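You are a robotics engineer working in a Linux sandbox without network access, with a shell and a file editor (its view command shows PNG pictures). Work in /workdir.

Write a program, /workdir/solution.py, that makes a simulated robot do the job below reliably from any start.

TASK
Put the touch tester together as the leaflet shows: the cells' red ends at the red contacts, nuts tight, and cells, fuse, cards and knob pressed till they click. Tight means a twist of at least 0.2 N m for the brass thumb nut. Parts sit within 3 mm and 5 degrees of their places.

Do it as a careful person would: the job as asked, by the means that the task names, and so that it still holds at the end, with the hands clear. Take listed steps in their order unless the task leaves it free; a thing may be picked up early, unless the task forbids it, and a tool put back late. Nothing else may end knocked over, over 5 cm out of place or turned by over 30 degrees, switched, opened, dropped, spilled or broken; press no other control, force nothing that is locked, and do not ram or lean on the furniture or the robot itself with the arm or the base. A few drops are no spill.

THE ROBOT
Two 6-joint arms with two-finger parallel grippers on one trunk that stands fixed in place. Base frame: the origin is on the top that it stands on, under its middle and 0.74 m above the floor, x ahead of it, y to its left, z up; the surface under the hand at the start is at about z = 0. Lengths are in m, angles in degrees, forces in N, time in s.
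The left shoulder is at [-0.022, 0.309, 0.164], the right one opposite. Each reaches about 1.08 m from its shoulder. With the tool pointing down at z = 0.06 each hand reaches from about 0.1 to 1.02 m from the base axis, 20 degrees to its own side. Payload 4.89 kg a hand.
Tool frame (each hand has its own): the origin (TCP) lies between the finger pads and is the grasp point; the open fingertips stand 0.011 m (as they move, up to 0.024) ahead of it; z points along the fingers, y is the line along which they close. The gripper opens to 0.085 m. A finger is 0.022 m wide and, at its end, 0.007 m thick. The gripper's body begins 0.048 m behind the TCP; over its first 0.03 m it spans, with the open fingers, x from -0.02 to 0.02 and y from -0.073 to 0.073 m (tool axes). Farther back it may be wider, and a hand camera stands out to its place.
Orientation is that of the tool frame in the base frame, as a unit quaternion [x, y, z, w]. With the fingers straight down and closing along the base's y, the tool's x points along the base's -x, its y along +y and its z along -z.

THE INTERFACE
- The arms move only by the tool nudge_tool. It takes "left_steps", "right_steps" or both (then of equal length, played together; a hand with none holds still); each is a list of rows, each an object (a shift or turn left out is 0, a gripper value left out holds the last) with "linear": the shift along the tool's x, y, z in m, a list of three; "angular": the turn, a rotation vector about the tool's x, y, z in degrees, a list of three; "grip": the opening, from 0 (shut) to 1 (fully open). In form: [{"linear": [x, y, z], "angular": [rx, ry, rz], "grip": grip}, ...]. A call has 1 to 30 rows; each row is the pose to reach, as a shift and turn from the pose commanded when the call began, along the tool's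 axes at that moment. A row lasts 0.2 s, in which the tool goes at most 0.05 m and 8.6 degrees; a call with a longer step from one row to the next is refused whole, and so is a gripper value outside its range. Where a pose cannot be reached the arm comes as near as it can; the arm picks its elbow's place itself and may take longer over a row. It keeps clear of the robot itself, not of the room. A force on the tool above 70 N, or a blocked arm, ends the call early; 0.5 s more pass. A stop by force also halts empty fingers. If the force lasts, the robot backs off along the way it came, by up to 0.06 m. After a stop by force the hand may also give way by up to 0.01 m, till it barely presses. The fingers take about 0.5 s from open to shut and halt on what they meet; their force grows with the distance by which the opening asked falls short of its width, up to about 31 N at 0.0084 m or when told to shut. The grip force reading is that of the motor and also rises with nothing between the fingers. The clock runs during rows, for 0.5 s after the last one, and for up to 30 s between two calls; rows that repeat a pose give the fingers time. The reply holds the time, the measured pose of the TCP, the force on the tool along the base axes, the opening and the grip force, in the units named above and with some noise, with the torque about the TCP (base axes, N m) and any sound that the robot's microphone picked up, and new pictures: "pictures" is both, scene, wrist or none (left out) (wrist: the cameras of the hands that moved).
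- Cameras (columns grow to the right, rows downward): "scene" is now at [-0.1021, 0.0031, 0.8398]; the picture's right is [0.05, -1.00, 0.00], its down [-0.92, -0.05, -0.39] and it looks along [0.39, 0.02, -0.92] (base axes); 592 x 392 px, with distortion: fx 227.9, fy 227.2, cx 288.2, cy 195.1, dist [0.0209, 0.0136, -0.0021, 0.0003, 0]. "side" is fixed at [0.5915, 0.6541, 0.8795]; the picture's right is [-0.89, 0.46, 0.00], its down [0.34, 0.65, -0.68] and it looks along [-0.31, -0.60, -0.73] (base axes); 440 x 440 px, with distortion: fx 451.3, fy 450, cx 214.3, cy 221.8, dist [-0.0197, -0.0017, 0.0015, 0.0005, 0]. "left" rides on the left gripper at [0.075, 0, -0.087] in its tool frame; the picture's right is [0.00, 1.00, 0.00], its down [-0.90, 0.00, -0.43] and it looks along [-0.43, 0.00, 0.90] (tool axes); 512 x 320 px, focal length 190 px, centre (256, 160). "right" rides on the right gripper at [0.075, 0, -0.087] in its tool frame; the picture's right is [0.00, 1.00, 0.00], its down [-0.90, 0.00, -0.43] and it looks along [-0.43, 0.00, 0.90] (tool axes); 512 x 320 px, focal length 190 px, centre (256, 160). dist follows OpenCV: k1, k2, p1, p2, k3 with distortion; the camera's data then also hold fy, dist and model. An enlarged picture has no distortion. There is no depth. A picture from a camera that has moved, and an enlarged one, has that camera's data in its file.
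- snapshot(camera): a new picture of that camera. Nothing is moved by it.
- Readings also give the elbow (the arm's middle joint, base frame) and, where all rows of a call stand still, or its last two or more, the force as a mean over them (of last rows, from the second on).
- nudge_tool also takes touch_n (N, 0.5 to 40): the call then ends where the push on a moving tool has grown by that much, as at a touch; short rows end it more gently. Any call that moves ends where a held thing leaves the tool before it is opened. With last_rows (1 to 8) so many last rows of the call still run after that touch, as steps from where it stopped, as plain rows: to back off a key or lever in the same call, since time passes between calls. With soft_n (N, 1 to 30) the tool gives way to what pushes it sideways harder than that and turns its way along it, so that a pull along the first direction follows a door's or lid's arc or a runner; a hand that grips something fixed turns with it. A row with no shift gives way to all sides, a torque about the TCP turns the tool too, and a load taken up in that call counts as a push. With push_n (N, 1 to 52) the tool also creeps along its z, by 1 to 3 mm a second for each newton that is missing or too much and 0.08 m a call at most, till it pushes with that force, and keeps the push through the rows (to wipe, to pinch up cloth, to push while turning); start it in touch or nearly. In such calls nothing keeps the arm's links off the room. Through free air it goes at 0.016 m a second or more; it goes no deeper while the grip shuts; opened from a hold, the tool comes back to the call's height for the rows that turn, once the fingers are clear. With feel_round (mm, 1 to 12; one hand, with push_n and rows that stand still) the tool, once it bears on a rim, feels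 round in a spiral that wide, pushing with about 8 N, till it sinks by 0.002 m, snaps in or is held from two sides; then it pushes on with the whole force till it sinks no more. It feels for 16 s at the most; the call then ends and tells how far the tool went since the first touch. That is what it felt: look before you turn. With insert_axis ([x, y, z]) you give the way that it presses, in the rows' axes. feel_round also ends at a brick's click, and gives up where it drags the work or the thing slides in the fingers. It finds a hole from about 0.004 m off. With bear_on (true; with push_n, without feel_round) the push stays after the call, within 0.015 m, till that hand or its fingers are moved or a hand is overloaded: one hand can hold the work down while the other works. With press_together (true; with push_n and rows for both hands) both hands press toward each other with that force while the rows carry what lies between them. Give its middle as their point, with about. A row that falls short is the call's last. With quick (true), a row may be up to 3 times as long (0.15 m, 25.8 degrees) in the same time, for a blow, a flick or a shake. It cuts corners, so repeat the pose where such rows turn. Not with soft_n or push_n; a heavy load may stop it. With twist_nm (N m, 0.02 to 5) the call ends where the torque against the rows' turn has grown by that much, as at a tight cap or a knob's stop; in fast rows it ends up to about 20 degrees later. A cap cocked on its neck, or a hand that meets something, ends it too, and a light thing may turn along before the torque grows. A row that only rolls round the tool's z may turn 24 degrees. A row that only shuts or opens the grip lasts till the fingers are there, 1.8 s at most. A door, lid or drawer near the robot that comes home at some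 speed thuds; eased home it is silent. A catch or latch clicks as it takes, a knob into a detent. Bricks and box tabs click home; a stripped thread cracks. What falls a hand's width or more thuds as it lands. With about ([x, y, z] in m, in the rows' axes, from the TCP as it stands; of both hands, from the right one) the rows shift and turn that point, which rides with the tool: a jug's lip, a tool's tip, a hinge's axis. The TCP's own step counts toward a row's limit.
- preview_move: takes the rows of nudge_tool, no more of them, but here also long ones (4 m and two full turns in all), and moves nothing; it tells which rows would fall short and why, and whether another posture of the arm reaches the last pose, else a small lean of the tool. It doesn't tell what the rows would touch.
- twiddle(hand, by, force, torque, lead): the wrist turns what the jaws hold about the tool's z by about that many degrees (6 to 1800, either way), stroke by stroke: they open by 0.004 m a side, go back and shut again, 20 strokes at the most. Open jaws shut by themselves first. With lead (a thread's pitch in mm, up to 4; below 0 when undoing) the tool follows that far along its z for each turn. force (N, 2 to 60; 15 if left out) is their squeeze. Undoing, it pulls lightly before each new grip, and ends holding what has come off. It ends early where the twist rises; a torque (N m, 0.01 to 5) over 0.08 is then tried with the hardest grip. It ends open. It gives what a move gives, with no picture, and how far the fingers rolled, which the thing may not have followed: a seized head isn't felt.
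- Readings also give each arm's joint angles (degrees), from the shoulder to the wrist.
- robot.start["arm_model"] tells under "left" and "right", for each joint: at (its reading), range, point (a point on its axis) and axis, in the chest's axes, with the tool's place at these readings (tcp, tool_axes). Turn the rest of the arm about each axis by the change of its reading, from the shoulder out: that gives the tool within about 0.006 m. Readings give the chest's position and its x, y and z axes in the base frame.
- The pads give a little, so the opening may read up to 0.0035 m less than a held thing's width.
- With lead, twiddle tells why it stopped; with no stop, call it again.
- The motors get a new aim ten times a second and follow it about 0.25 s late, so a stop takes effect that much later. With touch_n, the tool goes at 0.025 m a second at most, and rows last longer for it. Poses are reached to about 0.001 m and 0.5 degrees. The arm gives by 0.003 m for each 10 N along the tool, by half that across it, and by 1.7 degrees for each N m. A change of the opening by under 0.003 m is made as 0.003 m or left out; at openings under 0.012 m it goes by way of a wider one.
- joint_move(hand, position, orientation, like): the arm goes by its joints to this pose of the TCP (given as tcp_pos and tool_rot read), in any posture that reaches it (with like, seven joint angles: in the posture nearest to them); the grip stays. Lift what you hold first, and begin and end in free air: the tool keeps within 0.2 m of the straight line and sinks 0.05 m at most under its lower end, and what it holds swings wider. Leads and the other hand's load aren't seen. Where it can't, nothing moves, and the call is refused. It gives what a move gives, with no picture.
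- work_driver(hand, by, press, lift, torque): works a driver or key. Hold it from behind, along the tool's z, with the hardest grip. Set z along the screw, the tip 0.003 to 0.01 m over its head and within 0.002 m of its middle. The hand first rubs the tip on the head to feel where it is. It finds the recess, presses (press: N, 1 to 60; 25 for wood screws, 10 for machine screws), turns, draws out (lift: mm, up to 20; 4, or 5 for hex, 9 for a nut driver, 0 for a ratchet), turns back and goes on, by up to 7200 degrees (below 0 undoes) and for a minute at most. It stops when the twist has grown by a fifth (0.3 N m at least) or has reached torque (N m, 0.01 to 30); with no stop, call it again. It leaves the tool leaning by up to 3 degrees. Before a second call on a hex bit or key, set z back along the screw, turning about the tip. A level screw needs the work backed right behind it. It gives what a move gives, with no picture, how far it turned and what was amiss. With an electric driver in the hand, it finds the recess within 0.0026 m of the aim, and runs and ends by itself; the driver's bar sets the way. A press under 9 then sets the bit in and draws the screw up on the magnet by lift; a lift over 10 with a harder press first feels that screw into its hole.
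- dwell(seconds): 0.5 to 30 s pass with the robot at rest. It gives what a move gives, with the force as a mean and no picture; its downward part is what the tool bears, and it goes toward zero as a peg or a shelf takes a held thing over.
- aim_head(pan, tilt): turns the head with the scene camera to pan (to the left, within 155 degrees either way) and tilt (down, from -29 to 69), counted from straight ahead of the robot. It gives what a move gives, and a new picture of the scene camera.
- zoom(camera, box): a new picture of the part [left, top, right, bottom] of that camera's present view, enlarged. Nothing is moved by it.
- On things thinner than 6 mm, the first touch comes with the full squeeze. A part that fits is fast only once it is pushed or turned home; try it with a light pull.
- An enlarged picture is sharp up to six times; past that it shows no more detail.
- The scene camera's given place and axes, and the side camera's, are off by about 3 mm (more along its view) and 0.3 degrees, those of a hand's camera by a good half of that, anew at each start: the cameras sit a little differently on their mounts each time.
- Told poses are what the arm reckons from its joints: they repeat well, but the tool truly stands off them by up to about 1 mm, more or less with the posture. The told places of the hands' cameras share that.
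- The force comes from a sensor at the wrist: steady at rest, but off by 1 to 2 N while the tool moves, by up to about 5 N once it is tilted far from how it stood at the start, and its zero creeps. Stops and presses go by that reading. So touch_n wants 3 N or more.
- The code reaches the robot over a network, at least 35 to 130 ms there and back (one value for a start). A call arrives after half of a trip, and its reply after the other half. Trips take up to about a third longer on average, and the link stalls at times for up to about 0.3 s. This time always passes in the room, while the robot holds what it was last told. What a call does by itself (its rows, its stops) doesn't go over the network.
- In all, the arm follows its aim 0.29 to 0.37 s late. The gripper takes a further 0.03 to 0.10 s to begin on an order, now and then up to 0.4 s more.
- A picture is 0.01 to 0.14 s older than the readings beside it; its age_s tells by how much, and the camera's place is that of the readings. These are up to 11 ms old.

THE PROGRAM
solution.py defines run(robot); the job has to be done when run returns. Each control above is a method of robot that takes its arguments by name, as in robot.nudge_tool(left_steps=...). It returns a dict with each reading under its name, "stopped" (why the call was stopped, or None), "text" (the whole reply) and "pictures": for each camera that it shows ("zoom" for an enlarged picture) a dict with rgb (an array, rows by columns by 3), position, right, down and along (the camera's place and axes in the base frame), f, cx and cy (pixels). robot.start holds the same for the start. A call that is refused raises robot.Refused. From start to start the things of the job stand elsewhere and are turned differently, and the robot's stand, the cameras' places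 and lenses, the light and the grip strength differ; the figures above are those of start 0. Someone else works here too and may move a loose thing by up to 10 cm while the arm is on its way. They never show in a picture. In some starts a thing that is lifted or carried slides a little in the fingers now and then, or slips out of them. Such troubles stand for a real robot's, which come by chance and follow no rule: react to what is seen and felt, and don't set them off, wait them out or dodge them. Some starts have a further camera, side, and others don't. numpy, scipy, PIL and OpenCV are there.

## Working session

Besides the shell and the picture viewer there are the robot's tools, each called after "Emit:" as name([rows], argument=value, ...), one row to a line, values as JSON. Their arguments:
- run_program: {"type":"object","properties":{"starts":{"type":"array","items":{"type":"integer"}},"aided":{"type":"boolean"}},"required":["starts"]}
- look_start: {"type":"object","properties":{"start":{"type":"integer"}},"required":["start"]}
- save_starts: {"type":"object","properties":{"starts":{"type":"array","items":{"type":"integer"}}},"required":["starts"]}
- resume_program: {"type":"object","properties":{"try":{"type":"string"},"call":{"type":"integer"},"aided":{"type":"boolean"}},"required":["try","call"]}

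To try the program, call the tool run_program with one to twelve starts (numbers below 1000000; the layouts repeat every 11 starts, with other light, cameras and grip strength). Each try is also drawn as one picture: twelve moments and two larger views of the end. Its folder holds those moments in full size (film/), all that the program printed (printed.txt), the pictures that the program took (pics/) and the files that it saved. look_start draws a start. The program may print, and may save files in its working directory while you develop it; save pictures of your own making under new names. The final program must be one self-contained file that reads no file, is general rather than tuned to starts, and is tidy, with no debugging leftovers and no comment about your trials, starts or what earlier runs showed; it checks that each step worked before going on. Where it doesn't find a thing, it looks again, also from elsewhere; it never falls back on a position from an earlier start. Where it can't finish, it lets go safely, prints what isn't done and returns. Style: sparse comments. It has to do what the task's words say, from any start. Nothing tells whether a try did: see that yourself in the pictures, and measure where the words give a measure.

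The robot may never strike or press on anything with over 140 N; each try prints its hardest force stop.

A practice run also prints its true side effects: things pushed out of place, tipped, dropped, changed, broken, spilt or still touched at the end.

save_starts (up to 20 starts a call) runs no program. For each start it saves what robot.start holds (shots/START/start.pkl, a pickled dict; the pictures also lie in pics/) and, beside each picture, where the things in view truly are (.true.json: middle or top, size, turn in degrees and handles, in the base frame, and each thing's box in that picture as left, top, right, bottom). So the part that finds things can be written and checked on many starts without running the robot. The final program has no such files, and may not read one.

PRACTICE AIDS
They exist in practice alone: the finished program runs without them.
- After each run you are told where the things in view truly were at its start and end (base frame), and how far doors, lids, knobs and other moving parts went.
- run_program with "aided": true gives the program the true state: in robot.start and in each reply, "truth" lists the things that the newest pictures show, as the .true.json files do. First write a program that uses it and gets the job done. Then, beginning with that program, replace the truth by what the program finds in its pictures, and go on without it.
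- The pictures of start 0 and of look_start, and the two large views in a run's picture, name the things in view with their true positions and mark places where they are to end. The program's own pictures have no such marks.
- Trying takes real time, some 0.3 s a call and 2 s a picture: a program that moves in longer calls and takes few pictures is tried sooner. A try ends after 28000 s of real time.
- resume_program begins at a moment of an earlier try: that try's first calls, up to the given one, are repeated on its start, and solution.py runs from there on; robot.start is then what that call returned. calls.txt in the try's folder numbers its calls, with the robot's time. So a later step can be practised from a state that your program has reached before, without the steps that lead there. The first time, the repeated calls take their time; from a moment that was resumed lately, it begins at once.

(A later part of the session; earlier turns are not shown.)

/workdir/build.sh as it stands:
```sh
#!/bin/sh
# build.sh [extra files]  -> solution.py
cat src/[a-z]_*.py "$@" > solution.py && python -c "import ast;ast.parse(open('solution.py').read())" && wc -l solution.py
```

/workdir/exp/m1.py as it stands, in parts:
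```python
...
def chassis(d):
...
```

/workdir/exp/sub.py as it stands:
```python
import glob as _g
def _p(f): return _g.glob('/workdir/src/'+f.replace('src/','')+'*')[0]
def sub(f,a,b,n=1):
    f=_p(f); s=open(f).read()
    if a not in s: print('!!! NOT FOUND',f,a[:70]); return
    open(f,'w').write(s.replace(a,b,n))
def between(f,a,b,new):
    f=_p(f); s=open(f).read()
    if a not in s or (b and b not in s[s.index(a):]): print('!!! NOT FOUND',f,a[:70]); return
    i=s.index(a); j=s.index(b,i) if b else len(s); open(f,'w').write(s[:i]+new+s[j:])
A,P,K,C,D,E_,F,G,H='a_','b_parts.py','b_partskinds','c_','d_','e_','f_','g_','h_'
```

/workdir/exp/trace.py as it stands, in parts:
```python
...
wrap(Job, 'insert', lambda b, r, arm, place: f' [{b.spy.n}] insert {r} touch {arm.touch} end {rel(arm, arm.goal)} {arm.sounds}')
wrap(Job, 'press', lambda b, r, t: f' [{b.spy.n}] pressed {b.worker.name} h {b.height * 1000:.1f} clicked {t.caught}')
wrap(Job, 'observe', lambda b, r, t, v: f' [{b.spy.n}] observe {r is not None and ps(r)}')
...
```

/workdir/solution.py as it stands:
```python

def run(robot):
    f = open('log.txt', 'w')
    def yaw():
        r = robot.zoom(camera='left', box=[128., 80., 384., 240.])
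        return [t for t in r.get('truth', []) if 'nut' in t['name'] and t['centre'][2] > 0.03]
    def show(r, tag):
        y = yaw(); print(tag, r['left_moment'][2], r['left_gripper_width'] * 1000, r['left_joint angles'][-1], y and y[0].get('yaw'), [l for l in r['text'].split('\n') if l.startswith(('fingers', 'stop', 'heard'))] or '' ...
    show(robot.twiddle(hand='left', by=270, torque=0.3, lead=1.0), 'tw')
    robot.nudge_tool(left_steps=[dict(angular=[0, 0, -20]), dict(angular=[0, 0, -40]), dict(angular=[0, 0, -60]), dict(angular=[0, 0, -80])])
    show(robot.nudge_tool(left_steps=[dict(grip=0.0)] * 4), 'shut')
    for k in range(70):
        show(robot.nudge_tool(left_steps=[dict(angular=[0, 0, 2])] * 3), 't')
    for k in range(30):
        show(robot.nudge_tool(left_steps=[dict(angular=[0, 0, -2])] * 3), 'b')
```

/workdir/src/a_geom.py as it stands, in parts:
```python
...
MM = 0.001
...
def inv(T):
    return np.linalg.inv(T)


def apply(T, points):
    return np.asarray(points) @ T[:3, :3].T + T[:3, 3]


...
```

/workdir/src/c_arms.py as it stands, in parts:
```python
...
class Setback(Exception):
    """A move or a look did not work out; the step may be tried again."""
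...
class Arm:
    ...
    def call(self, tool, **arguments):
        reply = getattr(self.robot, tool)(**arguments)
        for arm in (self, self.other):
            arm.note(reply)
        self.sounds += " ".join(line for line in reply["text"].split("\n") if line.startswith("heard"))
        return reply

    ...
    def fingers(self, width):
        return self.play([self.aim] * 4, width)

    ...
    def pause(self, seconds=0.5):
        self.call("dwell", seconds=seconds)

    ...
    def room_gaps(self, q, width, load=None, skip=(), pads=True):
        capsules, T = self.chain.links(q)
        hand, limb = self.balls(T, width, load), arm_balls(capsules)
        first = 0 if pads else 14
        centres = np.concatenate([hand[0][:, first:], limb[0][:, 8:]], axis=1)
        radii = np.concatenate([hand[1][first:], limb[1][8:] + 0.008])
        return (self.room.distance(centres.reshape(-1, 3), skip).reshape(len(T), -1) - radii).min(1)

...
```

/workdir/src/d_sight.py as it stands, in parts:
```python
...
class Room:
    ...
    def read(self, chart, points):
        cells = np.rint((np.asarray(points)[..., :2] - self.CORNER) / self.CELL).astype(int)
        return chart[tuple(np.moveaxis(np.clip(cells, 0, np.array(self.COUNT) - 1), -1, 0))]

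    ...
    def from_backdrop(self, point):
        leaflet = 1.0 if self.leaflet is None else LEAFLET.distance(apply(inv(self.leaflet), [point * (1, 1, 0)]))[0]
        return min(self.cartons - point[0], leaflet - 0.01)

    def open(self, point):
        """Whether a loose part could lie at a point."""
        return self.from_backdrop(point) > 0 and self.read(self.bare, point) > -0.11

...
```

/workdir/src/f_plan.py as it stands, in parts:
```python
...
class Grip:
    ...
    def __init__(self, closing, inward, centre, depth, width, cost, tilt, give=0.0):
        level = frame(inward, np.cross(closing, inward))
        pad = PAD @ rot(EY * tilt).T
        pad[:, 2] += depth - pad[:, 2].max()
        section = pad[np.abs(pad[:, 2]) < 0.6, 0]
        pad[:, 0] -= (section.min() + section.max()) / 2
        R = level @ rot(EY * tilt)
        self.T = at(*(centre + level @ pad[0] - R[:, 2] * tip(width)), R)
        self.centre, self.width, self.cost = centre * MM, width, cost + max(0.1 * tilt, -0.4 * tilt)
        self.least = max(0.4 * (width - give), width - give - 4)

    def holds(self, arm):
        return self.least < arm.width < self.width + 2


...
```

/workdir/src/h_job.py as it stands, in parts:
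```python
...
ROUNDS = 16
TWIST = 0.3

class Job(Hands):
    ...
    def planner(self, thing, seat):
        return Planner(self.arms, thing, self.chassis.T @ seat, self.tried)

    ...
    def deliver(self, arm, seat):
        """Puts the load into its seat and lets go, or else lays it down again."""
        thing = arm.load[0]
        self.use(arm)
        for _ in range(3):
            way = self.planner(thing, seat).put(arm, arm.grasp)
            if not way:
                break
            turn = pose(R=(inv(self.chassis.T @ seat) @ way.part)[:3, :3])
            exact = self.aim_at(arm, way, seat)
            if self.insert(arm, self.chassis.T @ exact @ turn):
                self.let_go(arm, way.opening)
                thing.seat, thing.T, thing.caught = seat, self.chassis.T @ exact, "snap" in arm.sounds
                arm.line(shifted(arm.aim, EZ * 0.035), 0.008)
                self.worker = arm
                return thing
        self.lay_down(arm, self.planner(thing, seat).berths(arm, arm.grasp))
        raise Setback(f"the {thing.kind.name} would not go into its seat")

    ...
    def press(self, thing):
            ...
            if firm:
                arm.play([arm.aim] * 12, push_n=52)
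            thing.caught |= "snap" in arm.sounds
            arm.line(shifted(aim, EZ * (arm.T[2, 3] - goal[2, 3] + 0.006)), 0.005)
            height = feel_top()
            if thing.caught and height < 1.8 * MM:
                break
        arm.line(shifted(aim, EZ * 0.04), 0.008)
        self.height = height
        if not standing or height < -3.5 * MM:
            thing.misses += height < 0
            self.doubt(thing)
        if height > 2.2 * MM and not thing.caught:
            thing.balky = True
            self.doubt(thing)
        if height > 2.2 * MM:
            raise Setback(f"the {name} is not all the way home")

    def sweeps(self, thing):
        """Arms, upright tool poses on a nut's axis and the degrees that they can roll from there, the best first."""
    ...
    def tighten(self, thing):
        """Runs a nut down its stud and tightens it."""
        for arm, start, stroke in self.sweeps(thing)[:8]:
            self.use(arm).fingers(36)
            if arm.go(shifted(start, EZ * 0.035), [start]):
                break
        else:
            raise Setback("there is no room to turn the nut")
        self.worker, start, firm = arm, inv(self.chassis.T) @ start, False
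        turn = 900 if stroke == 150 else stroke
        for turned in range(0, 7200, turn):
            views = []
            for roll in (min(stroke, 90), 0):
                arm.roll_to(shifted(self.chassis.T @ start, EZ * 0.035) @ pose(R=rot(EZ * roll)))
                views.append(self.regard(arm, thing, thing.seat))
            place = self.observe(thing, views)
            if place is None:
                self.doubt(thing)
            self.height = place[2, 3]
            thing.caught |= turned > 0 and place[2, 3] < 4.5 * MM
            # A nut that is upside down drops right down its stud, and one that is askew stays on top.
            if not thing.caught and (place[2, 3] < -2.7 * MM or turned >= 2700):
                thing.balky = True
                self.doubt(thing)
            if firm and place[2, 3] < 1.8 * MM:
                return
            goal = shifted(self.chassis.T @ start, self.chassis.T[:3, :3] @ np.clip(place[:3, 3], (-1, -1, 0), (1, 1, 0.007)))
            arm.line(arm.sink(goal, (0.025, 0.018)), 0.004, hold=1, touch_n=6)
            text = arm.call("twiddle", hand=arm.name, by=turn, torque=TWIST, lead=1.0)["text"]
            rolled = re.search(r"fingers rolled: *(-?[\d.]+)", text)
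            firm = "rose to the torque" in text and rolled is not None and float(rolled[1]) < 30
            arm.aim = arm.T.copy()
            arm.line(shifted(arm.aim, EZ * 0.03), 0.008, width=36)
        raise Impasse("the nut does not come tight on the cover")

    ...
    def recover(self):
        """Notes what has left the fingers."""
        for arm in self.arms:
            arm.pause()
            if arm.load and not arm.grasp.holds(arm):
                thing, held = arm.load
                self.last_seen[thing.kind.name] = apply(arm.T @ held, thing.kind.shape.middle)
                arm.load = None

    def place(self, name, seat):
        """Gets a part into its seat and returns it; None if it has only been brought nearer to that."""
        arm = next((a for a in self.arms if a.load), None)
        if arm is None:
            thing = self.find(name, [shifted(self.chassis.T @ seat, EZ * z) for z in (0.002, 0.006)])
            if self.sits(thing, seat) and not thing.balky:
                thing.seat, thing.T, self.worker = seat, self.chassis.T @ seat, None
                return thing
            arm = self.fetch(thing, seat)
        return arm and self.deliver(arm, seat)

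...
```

Emit:
resume_program(try="038_start79", call=394, aided=true)

```text
start 79: the program ran to its end; ended at 869 s after 205 calls; force stops 0; side effects: touch nut is still touched; picture: runs/041_start79/film.png
truly, at the start (base frame, m): touch tester chassis middle [0.308, 0.058, 0.026], turned -82.0 degrees; main board middle [0.083, -0.174, 0.026], turned -84.0 degrees; tester cover middle [0.309, 0.31, 0.014], turned -7.0 degrees; cell middle [0.16, -0.343, 0.009], turned 65.0 degrees; cell middle [0.254, -0.208, 0.009], turned 116.0 degrees; fuse middle [0.293, -0.132, 0.003], turned -85.0 degrees; brass thumb nut middle [0.355, 0.555, 0.007], turned 74.0 degrees; brass thumb nut middle [0.376, 0.473, 0.007], turned 126.0 degrees; round knob middle [0.199, 0.441, 0.008], turned -107.0 degrees; red model card middle [0.387, -0.147, 0.026], turned -82.0 degrees; blue model card middle [0.401, -0.242, 0.026], turned -82.0 degrees; yellow model card middle [0.396, -0.21, 0.026], turned -82.0 degrees; white model card middle [0.382, -0.116, 0.026], turned -82.0 degrees; sealed cragfil carton middle [0.621, -0.255, 0.052], turned -89.0 degrees; sealed cragfil carton middle [0.617, -0.385, 0.052], turned -93.0 degrees; sealed ampelvo carton middle [0.611, 0.36, 0.051], turned -92.0 degrees
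truly, at the end (base frame, m): touch tester chassis middle [0.309, 0.059, 0.026], turned -82.0 degrees; main board middle [0.339, 0.063, 0.034], turned -82.0 degrees; tester cover middle [0.309, 0.059, 0.05], turned -81.0 degrees; brass thumb nut middle [0.276, 0.143, 0.046], turned 28.0 degrees; brass thumb nut middle [0.376, 0.473, 0.007], turned 126.0 degrees; round knob middle [0.199, 0.441, 0.008], turned -107.0 degrees; red model card middle [0.387, -0.147, 0.026], turned -82.0 degrees; blue model card middle [0.401, -0.242, 0.026], turned -82.0 degrees; yellow model card middle [0.396, -0.21, 0.026], turned -82.0 degrees; white model card middle [0.382, -0.116, 0.026], turned -82.0 degrees; tester leaflet middle [0.568, 0.024, 0.133], turned -94.0 degrees; ribbed board rest middle [0.147, -0.169, 0.007], turned -109.0 degrees; slotted card holder middle [0.392, -0.179, 0.009], turned -82.0 degrees; sealed cragfil carton middle [0.623, -0.51, 0.052], turned -88.0 degrees; sealed cragfil carton middle [0.617, -0.385, 0.052], turned -93.0 degrees; sealed ampelvo carton middle [0.611, 0.36, 0.051], turned -92.0 degrees
```

```bash
cd /workdir && awk '{printf "%s %s %.1f %.0f %s | ", $1,$2,$3,$4,$5} NR%5==0{print ""}' runs/041_start79/log.txt
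```

```text
tw -0.01 38.1 -15 89.0 | shut -0.03 25.2 64 89.0 | t -0.01 25.2 63 87.0 | t 0.0 25.2 61 85.0 | t 0.0 25.2 59 83.0 | 
t 0.02 25.2 57 81.0 | t 0.0 25.2 54 79.0 | t -0.03 25.2 53 77.0 | t -0.01 25.2 51 75.0 | t 0.01 25.2 49 73.0 | 
t -0.02 25.2 47 71.0 | t -0.02 25.2 45 69.0 | t 0.0 25.2 43 67.0 | t 0.0 25.2 41 65.0 | t 0.0 25.2 39 63.0 | 
t -0.01 25.2 37 61.0 | t -0.02 25.2 35 59.0 | t 0.0 25.2 33 57.0 | t 0.01 25.2 31 55.0 | t -0.01 25.2 29 53.0 | 
t -0.01 25.2 27 51.0 | t 0.01 25.2 25 49.0 | t 0.01 25.2 23 47.0 | t 0.03 25.2 21 45.0 | t 0.03 25.2 19 43.0 | 
t -0.01 25.2 17 41.0 | t 0.0 25.2 15 39.0 | t 0.0 25.2 13 37.0 | t -0.01 25.2 11 35.0 | t 0.0 25.2 9 33.0 | 
t 0.01 25.2 7 31.0 | t 0.01 25.2 5 29.0 | t 0.01 25.2 3 27.0 | t 0.03 25.2 1 25.0 | t 0.02 25.2 -1 23.0 | 
t 0.02 25.2 -3 21.0 | t -0.01 25.2 -5 19.0 | t 0.0 25.2 -7 17.0 | t 0.01 25.2 -9 15.0 | t 0.01 25.2 -11 13.0 | 
t 0.01 25.2 -13 11.0 | t 0.01 25.2 -15 9.0 | t 0.01 25.2 -17 7.0 | t 0.01 25.2 -19 4.0 | t -0.02 25.2 -21 2.0 | 
t 0.03 25.2 -23 1.0 | t 0.05 25.2 -25 -1.0 | t 0.03 25.2 -27 -3.0 | t 0.07 25.2 -29 -5.0 | t 0.01 25.2 -31 -7.0 | 
t 0.01 25.2 -33 -9.0 | t 0.18 25.2 -35 -11.0 | t 0.15 25.2 -37 -12.0 | t 0.18 25.5 -39 -13.0 | t 0.19 25.5 -41 -13.0 | 
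t 0.13 25.5 -43 -13.0 | t 0.1 25.5 -45 -13.0 | t 0.1 25.5 -47 -13.0 | t 0.04 25.2 -49 -13.0 | t 0.09 25.2 -51 -13.0 | 
t -0.03 25.2 -53 -13.0 | t 0.02 25.2 -55 -13.0 | t 0.07 24.9 -57 -13.0 | t 0.01 24.9 -59 -14.0 | t 0.14 24.9 -61 -14.0 | 
t 0.23 24.9 -63 -15.0 | t 0.25 24.9 -65 -16.0 | t 0.23 25.2 -67 -17.0 | t 0.2 25.2 -68 -18.0 | t 0.12 25.2 -71 -18.0 | 
t 0.18 25.2 -73 -18.0 | t 0.17 25.5 -75 -19.0 | b -0.15 25.2 -73 -18.0 | b -0.07 25.2 -72 -18.0 | b -0.09 25.2 -70 -18.0 | 
b -0.06 24.9 -67 -18.0 | b -0.08 24.9 -66 -18.0 | b -0.16 24.9 -64 -18.0 | b -0.18 24.9 -62 -18.0 | b -0.25 24.9 -60 -17.0 | 
b -0.07 24.9 -57 -14.0 | b -0.09 24.9 -56 -13.0 | b -0.12 24.9 -54 -11.0 | b -0.05 24.9 -51 -9.0 | b -0.12 24.9 -49 -7.0 | 
b -0.09 24.9 -47 -4.0 | b -0.06 24.9 -45 -2.0 | b -0.04 24.9 -43 0.0 | b 0.03 24.9 -41 2.0 | b -0.05 24.9 -39 4.0 | 
b -0.06 24.9 -37 6.0 | b -0.02 24.9 -35 8.0 | b -0.03 24.9 -33 10.0 | b -0.04 24.9 -31 12.0 | b -0.03 24.9 -29 14.0 | 
b -0.06 24.9 -27 16.0 | b -0.04 24.9 -25 18.0 | b -0.02 24.9 -23 20.0 | b -0.02 24.9 -21 22.0 | b -0.04 24.9 -19 25.0 | 
b -0.05 24.9 -17 26.0 | b -0.04 24.9 -15 28.0 | 
```

View /workdir/runs/038_start84/film.png

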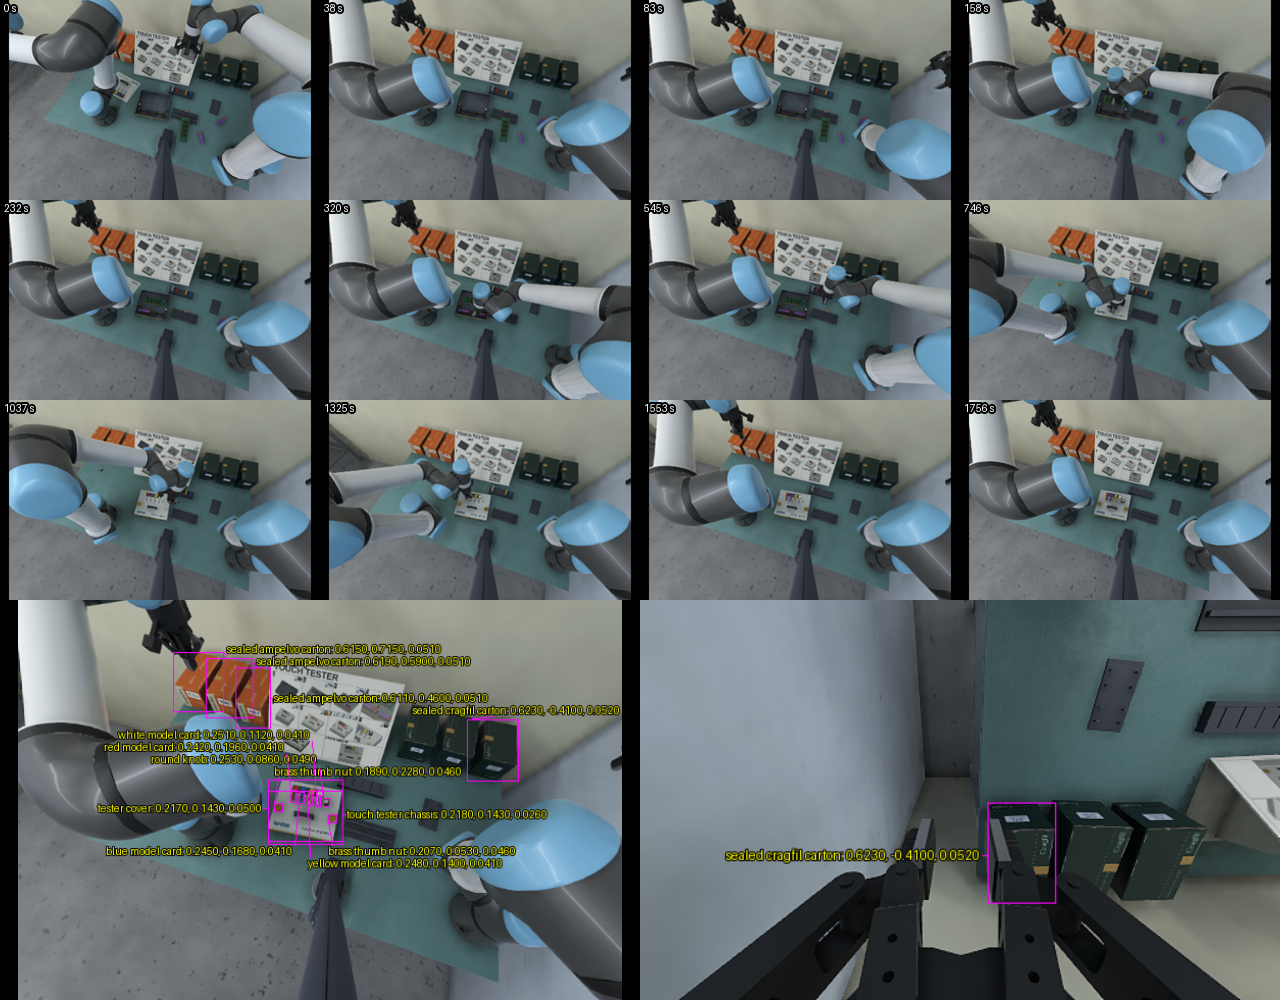

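```bash
cd /workdir
python - <<'E'
exec(open('exp/sub.py').read())
sub(C,"limb[0][:, 8:]]","limb[0][:, 4:]]"); sub(C,"limb[1][8:] + 0.008","limb[1][4:] + 0.008")
sub(D,"return self.from_backdrop(point) > 0 and self.read","return point[0] > -0.06 and self.from_backdrop(point) > 0 and self.read")
sub(F,"""        self.least = max(0.4 * (width - give), width - give - 4)

    def holds(self, arm):
        return self.least < arm.width < self.width + 2
""","""        self.least, self.sound = max(0.4 * (width - give), width - give - 4), True

    def holds(self, arm):
        return self.least < arm.width < self.width + 2

    def askew(self, width):
        \"\"\"What is left of the grip once the part has shifted in it; it will only do for laying it down.\"\"\"
        grip = copy.copy(self)
        grip.least, grip.width, grip.sound = 0.5, max(width, self.width), False
        return grip
""")
between(H,'''        """Notes what has left the fingers."""''',"    def place(",'''        """Notes what has left the fingers or shifted between them."""
        for arm in self.arms:
            arm.pause()
            if arm.load and arm.width <= 0.5:
                thing, held = arm.load
                self.last_seen[thing.kind.name] = apply(arm.T @ held, thing.kind.shape.middle)
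                arm.load = None
            elif arm.load and not arm.grasp.holds(arm):
                arm.grasp = arm.grasp.askew(arm.width)

''')
sub(H,"way = self.planner(thing, seat).put(arm, arm.grasp)\n            if not way","way = arm.grasp.sound and self.planner(thing, seat).put(arm, arm.grasp)\n            if not way")
sub(H,"TWIST = 0.3","TWIST, LEAST_TWIST = 0.3, 0.24")
sub(H,"""        self.worker, start, firm = arm, inv(self.chassis.T) @ start, False
        turn = 900 if stroke == 150 else stroke
        for turned in range(0, 7200, turn):""","""        self.worker, start = arm, inv(self.chassis.T) @ start
        turn, twist, stops = 900 if stroke == 150 else stroke, TWIST, 0
        for turned in range(0, 10800, turn):""")
sub(H,"            self.height = place[2, 3]\n","")
sub(H,"""            if firm and place[2, 3] < 1.8 * MM:
                return
""","""            stops *= place[2, 3] < 3.2 * MM
            if stops > 1:
                return
""")
between(H,"""            text = arm.call("twiddle",""","            arm.aim = arm.T.copy()","""            if "rose to the torque" in arm.call("twiddle", hand=arm.name, by=turn, torque=twist, lead=1.0)["text"]:
                stops += 1
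            elif stops or turned >= 2700:  # the pads slip on the knurl
                twist = max(LEAST_TWIST, twist - 0.03 * turn / 900)
""")
sub(H,"        self.height = height\n","")
sub(H,"""            raise Setback(f"the {name} is not all the way home")
""","""            raise Setback(f"the {name} is not all the way home")
        return height
""")
E
grep -n "re\.\|^import\|^from" src/*.py | grep -v "[a-z]re\." | head; sed -i 's/{b.height \* 1000:.1f}/{r * 1000:.1f}/' exp/trace.py; cat src/a_geom.py
```

```text
src/a_geom.py:2:import collections
src/a_geom.py:3:import copy
src/a_geom.py:4:import itertools
src/a_geom.py:5:import math
src/a_geom.py:6:import re
src/a_geom.py:8:import cv2
src/a_geom.py:9:import numpy as np
src/a_geom.py:10:from scipy.spatial import ConvexHull
src/a_geom.py:11:from scipy.spatial.transform import Rotation
"""Assembles the touch tester with two arms, guided by the hand cameras."""
import collections
import copy
import itertools
import math
import re

import cv2
import numpy as np
from scipy.spatial import ConvexHull
from scipy.spatial.transform import Rotation

MM = 0.001
EX, EY, EZ = np.eye(3)
DOWN = np.diag([-1.0, 1.0, -1.0])


# ---------------------------------------------------------------- poses

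def rot(vector):
    """Rotation matrix of a rotation vector in degrees."""
    return cv2.Rodrigues(np.radians(np.asarray(vector, float)))[0]


def rotvec(R):
    return np.degrees(Rotation.from_matrix(R).as_rotvec())


def pose(p=(0, 0, 0), R=None):
    T = np.eye(4)
    T[:3, 3] = p
    if R is not None:
        T[:3, :3] = R
    return T


def at(x=0.0, y=0.0, z=0.0, R=None):
    """A pose given in millimetres."""
    return pose(np.array([x, y, z]) * MM, R)


def inv(T):
    return np.linalg.inv(T)


def apply(T, points):
    return np.asarray(points) @ T[:3, :3].T + T[:3, 3]


def shifted(T, shift):
    return pose(T[:3, 3] + shift, T[:3, :3])


def unit(v):
    return np.asarray(v, float) / np.linalg.norm(v)


def frame(z, x):
    z = unit(z)
    x = unit(x - z * (np.asarray(x) @ z))
    return np.column_stack([x, np.cross(z, x), z])


def heading(v):
    return math.degrees(math.atan2(v[1], v[0]))


def flat(p, yaw):
    return pose(p, rot(EZ * yaw))


def turns(axis, degrees):
    return np.array([pose(R=rot(axis * a)) for a in degrees])


def placed(poses, points):
    """Points given in the frames of several poses, as an array of poses by points."""
    return np.einsum("nij,kj->nki", poses[:, :3, :3], points) + poses[:, None, :3, 3]


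def angle(a, b):
    return math.degrees(math.acos(np.clip(unit(a) @ unit(b), -1, 1)))


def blend(poses):
    poses = np.array(poses)
    return pose(poses[:, :3, 3].mean(0), Rotation.from_matrix(poses[:, :3, :3]).mean().as_matrix())


def gap(A, B):
    """Distance and angle between two poses."""
    cosine = (np.trace(A[:3, :3].T @ B[:3, :3]) - 1) / 2
    return np.linalg.norm(A[:3, 3] - B[:3, 3]), math.degrees(math.acos(np.clip(cosine, -1, 1)))


# ---------------------------------------------------------------- shapes (built in millimetres)

def box(x0, x1, y0, y1, z0, z1):
    return np.array(list(itertools.product((x0, x1), (y0, y1), (z0, z1))), float)


def ring(x, y, r, z, n=24, phase=0.0):
    a = np.radians(phase) + np.arange(n) * 2 * np.pi / n
    return np.column_stack([x + r * np.cos(a), y + r * np.sin(a), np.full(n, z)])


def lathe(x, y, profile, n=24, phase=0.0):
    return np.vstack([ring(x, y, r, z, n, phase) for r, z in profile])


def rounded(x0, x1, y0, y1, z0, z1, r):
    a = math.sqrt(2) - 1
    offsets = np.array([np.roll([1, a, a], k) for k in range(3)]) * r
    corners = box(x0 + r, x1 - r, y0 + r, y1 - r, z0 + r, z1 - r)
    signs = box(-1, 1, -1, 1, -1, 1)
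    return (corners[:, None] + signs[:, None] * offsets).reshape(-1, 3)


def rect(x0, x1, y0, y1, z):
    return np.array([[x0, y0, z], [x1, y0, z], [x1, y1, z], [x0, y1, z]], float)


class Shape:
    """Convex solids and flat marks, as edges to match and as planes that hide."""

    def __init__(self, solids=(), marks=(), smooth=(), hiding=()):
        points, edges, self.planes, self.corners = [], [], [], []
        count = 0
        for kind, group in (("sharp", solids), ("smooth", smooth), ("hiding", hiding)):
            for solid in group:
                solid = np.asarray(solid, float) * MM
                hull = ConvexHull(solid)
                faces = hull.equations
                self.planes.append(np.unique(faces.round(7), axis=0))
                self.corners.append(solid)
                for i, (simplex, others) in enumerate(zip(hull.simplices, hull.neighbors)):
                    for k, j in enumerate(others):
                        cosine = faces[i, :3] @ faces[j, :3]
                        if kind != "hiding" and i < j and cosine < 0.9999:
                            ends = np.delete(simplex, k) + count
                            edges.append((*ends, *faces[i, :3], *faces[j, :3], kind == "sharp" and cosine < 0.8))
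                points.append(solid)
                count += len(solid)
        for mark in marks:
            mark = np.asarray(mark, float) * MM
            normal = unit(np.cross(mark, np.roll(mark, -1, axis=0)).sum(0))
            for k in range(len(mark)):
                edges.append((count + k, count + (k + 1) % len(mark), *normal, *normal, True))
            points.append(mark)
            count += len(mark)
        edges = np.array(edges, float).reshape(-1, 9)
        self.points = np.vstack(points)
        self.ends = edges[:, :2].astype(int)
        self.normals = edges[:, 2:8].reshape(-1, 2, 3)
        self.sharp = edges[:, 8] > 0
        self.middle = (self.points.min(0) + self.points.max(0)) / 2

    def hides(self, eye, points, grow=0.0):
        """Which points are hidden from the eye; both in the shape's own frame."""
        hidden = np.zeros(len(points), bool)
        rays = points - eye
        length = np.linalg.norm(rays, axis=1)
        rays = rays / length[:, None]
        for planes, corners in zip(self.planes, self.corners):
            centre = corners.mean(0) - eye
            reach = np.linalg.norm(corners - corners.mean(0), axis=1).max() + 2 * abs(grow)
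            near = np.flatnonzero(centre @ centre - (rays @ centre) ** 2 < reach ** 2)
            if not len(near):
                continue
            rate = rays[near] @ planes[:, :3].T
            rate[np.abs(rate) < 1e-9] = 1e-9
            t = (grow - planes[:, :3] @ eye - planes[:, 3]) / rate
            enter = np.where(rate < 0, t, 0).max(1)
            leave = np.minimum(np.where(rate > 0, t, 9).min(1), length[near])
            hidden[near] |= leave > enter
        return hidden

    def distance(self, points):
        """Lower bound of the distance of points (own frame) from the solids."""
        columns = np.vstack([np.transpose(points), np.ones(len(points))])
        return np.min([(planes @ columns).max(0) for planes in self.planes], axis=0)


# ---------------------------------------------------------------- pictures and edge matching

def sight_gaps(eye, points, capsules):
    """How near the lines from the eye to the points come to capsules (rows: two ends and a radius)."""
    ray, run, off = (points - eye)[:, None], capsules[:, 3:6] - capsules[:, :3], eye - capsules[:, :3]
    rr, cc, rc = (ray * ray).sum(-1), (run * run).sum(-1) + 1e-9, (ray * run).sum(-1)
    ro, co = (ray * off).sum(-1), (run * off).sum(-1)
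    s = np.clip((rc * co - ro * cc) / np.maximum(rr * cc - rc * rc, 1e-15), 0, 1)
    t = np.clip((rc * s + co) / cc, 0, 1)
    s = np.clip((rc * t - ro) / rr, 0, 1)
    return (np.linalg.norm(off + ray * s[..., None] - run * t[..., None], axis=-1) - capsules[:, 6]).min(1, initial=1.0)


class View:
    """A picture with its camera pose; `screens` (shape, pose) and `bars` (capsules) block the sight."""

    def __init__(self, picture, correction=None):
        self.rgb = np.asarray(picture["rgb"])
        self.size = np.array(self.rgb.shape[1::-1])
        self.f = float(picture["f"])
        self.centre = np.array([picture["cx"], picture["cy"]], float)
        axes = np.column_stack([picture[k] for k in ("right", "down", "along")])
        u, _, vt = np.linalg.svd(axes)
        self.told = pose(picture["position"], u @ vt)
        self.T = self.told if correction is None else self.told @ correction
        self.screens = []
        self.bars = np.zeros((0, 7))
        self.colours = self.labels = None
        self.tone = cv2.GaussianBlur(np.sqrt(self.rgb.astype(np.float32) + 12), (0, 0), 0.7)

    @property
    def eye(self):
        return self.T[:3, 3]

    def project(self, points):
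        local = (np.asarray(points) - self.eye) @ self.T[:3, :3]
        return local[..., :2] / np.maximum(local[..., 2:], 1e-4) * self.f + self.centre

    def rays(self, pixels):
        xy = (np.asarray(pixels, float) - self.centre) / self.f
        return np.concatenate([xy, np.ones_like(xy[..., :1])], -1) @ self.T[:3, :3].T

    def on_level(self, pixels, z):
        rays = self.rays(pixels)
        return self.eye + rays * ((z - self.eye[2]) / np.minimum(rays[..., 2:], -1e-3))

    def inside(self, pixels, margin=0.0):
        return np.all((pixels >= margin) & (pixels <= self.size - margin), axis=-1)

    def blocked(self, points, grow=0.6 * MM):
        hidden = sight_gaps(self.eye, points, self.bars) < 0
        for shape, T in self.screens:
            back = inv(T)
            hidden |= shape.hides(apply(back, self.eye), apply(back, points), grow)
        return hidden

    def sample(self, image, pixels):
        grid = (np.asarray(pixels) - 0.5).astype(np.float32)
        grid = grid[:, None] if grid.ndim == 2 else grid
        values = cv2.remap(image, grid[..., 0], grid[..., 1], cv2.INTER_LINEAR, borderMode=cv2.BORDER_REPLICATE)
        return values[:, 0] if np.ndim(pixels) == 2 else values


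def edge_samples(view, shape, T, spacing=4.0):
    """Visible points on the shape's edges: edge numbers, fractions along them, own-frame points, picture normals."""
    eye = apply(inv(T), view.eye)
    a, b = shape.points[shape.ends[:, 0]], shape.points[shape.ends[:, 1]]
    facing = np.einsum("ijk,ik->ij", shape.normals, eye - a) > 0
    shown = (facing[:, 0] != facing[:, 1]) | (facing[:, 0] & shape.sharp)
    ahead = np.minimum(*[(apply(T, e) - view.eye) @ view.T[:3, 2] for e in (a, b)]) > 0.01
    run = view.project(apply(T, b)) - view.project(apply(T, a))
    length = np.linalg.norm(run, axis=1)
    edges = np.flatnonzero(shown & ahead & (length > 0.3))
    counts = np.floor(np.minimum(length[edges], 2000) / spacing + (edges * 0.618) % 1).astype(int)
    index = np.repeat(edges, counts)
    fraction = (np.arange(len(index)) - np.repeat(np.cumsum(counts) - counts, counts) + 0.5) / np.repeat(counts, counts)
    points = a[index] + (b - a)[index] * fraction[:, None]
    keep = np.flatnonzero(view.inside(view.project(apply(T, points)), 3))
    keep = keep[~shape.hides(eye, points[keep], -0.05 * MM)]
    keep = keep[~view.blocked(apply(T, points[keep]))]
    along = run[index[keep]] / length[index[keep], None]
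    return index[keep], fraction[keep], points[keep], np.column_stack([along[:, 1], -along[:, 0]])


def edge_offsets(view, pixels, normals, width):
    """Offset along each normal to the likeliest edge within about `width` pixels, and its weight."""
    reach = int(math.ceil(2.2 * width)) + 2
    steps = np.arange(-reach, reach + 1, dtype=float)
    line = pixels[:, None] + normals[:, None] * steps[None, :, None]
    along = np.column_stack([-normals[:, 1], normals[:, 0]])[:, None]
    profile = sum(view.sample(view.tone, line + along * k) for k in (-1.5, 0, 1.5)) / 3
    slope = np.linalg.norm(profile[:, 2:] - profile[:, :-2], axis=2)
    left, mid, right = slope[:, :-2], slope[:, 1:-1], slope[:, 2:]
    offsets = steps[2:-2] + 0.5 * (right - left) / np.maximum(2 * mid - left - right, 1e-6)
    offsets = np.clip(offsets, steps[2:-2] - 0.5, steps[2:-2] + 0.5)
    strength = mid ** 2 / (mid ** 2 + 0.7 ** 2) * ((mid >= left) & (mid > right))
    best = np.argmax(strength * np.exp(-0.5 * (offsets / (1.5 * width)) ** 2), axis=1)
    rows = np.arange(len(best))
    return offsets[rows, best], strength[rows, best]


FREE = (15, 15, 15, 15, 15, 15)
UPRIGHT = (15, 15, 0.5, 0.15, 0.15, 15)


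def fit(views, shape, T, slack=UPRIGHT, width=6.0, axes=None):
    """Refines a pose on the pictures' edges. `slack` is how far (mm, degrees) it may plausibly move
    along and about `axes` (default: the base axes). Returns the pose and the share of edges that match."""
    axes = np.eye(3) if axes is None else axes
    shapes = shape if isinstance(shape, list) else [shape] * len(views)
    slack = np.maximum(np.array(slack, float), 1e-3)
    moved = np.zeros(6)
    widths = [max(width * 0.7 ** k, 1.0) for k in range(int(math.log(max(width, 1)) / 0.357) + 4)]
    score = 0.0
    for w in widths:
        pivot = apply(T, shapes[0].middle)
        rows, offsets, strengths = [], [], []
        for view, shape in zip(views, shapes):
            _, _, points, normals = edge_samples(view, shape, T, 3.0 + 0.5 * w)
            if len(points) < 5:
                continue
            world = apply(T, points)
            pixels = view.project(world)
            offset, strength = edge_offsets(view, pixels, normals, w)
            motions = [np.broadcast_to(e * MM, world.shape) for e in axes.T]
            motions += [np.cross(e, world - pivot) * math.radians(1) for e in axes.T]
            rows.append(np.column_stack([((view.project(world + 0.01 * m) - pixels) * normals).sum(1) * 100
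                                         for m in motions]))
            offsets.append(offset)
            strengths.append(strength)
        if not rows:
            return T, 0.0
        J, offset, strength = np.vstack(rows), np.concatenate(offsets), np.concatenate(strengths)
        step = np.zeros(6)
        for scale in (2.0, 1.2, 0.8, 0.6):
            weight = strength / (1 + ((offset - J @ step) / (scale * w)) ** 2) ** 2 / (4.0 * w ** 2)
            step = np.linalg.solve(J.T @ (J * weight[:, None]) + np.diag(slack ** -2.0),
                                   J.T @ (weight * offset) - moved * slack ** -2.0)
        moved += step
        turn = rot(axes @ step[3:])
        T = pose(pivot + turn @ (T[:3, 3] - pivot) + axes @ step[:3] * MM, turn @ T[:3, :3])
        score = float(np.mean(strength * (np.abs(offset - J @ step) < 1.2)))
    return T, score
```

```bash
cd /workdir && sed -i '/^import re$/d' src/a_geom.py && ls runs/038_start76/film | head -20; ls shots/10/pics shots/5/pics 2>/dev/null; python - <<'E'
import cv2,glob,numpy as np
fs=[f for s in (10,5,21,16) for f in glob.glob(f'/workdir/shots/{s}/pics/*s[ci][ed]*.png')]
print(fs)
ims=[cv2.resize(cv2.imread(f),(592,392)) for f in fs][:4]
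while len(ims)<4: ims.append(ims[0]*0)
cv2.imwrite('/workdir/v/m.png',np.vstack([np.hstack(ims[:2]),np.hstack(ims[2:])]))
E
```

```text
00_0s.png
01_39s.png
02_81s.png
03_135s.png
04_195s.png
05_281s.png
06_447s.png
07_618s.png
08_895s.png
09_1085s.png
10_1269s.png
11_1422s.png
shots/10/pics:
000_left.json
000_left.png
000_left.true.json
000_right.json
000_right.png
000_right.true.json
000_scene.json
000_scene.png
000_scene.true.json
000_side.json
000_side.png
000_side.true.json

shots/5/pics:
000_left.json
000_left.png
000_left.true.json
000_right.json
000_right.png
000_right.true.json
000_scene.json
000_scene.png
000_scene.true.json
000_side.json
000_side.png
000_side.true.json
['/workdir/shots/10/pics/000_scene.png', '/workdir/shots/10/pics/000_side.png', '/workdir/shots/5/pics/000_scene.png', '/workdir/shots/5/pics/000_side.png', '/workdir/shots/16/pics/000_scene.png', '/workdir/shots/16/pics/000_side.png']
```

View /workdir/v/m.png

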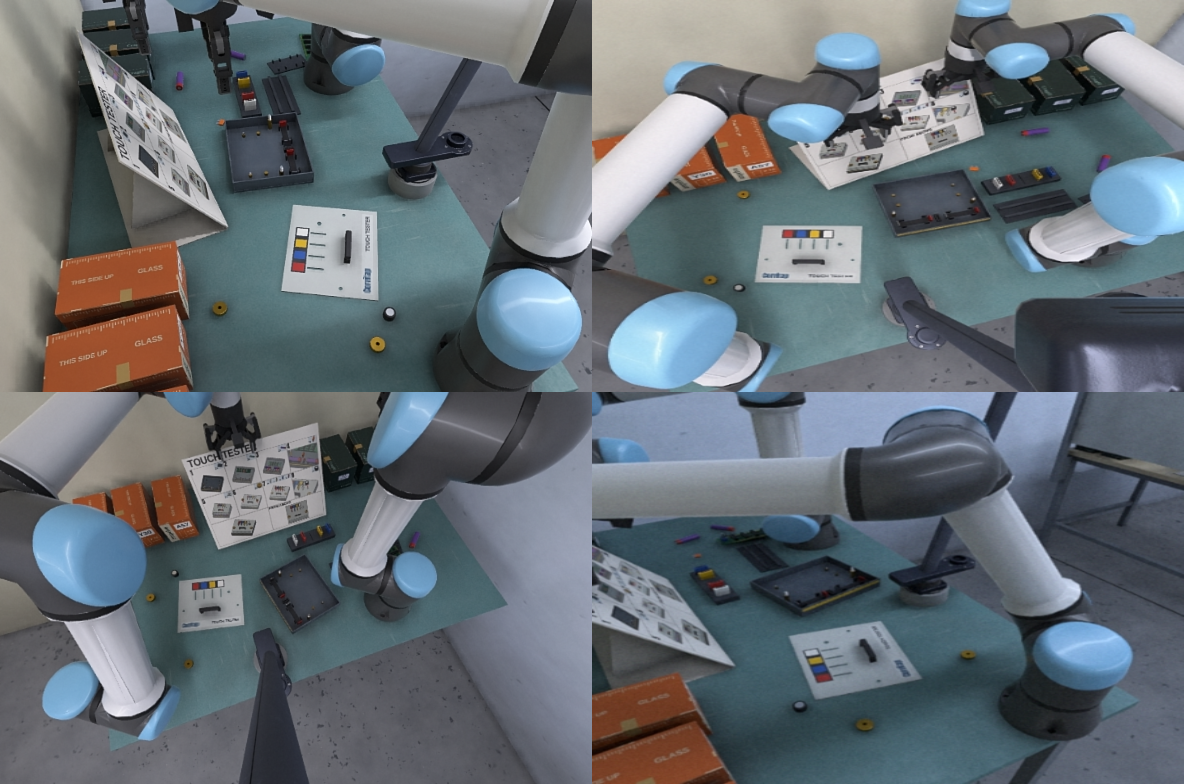

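```bash
cd /workdir && ./build.sh exp/dev.py exp/trace.py exp/rec.py exp/full.py
```

```text
2670 solution.py
```

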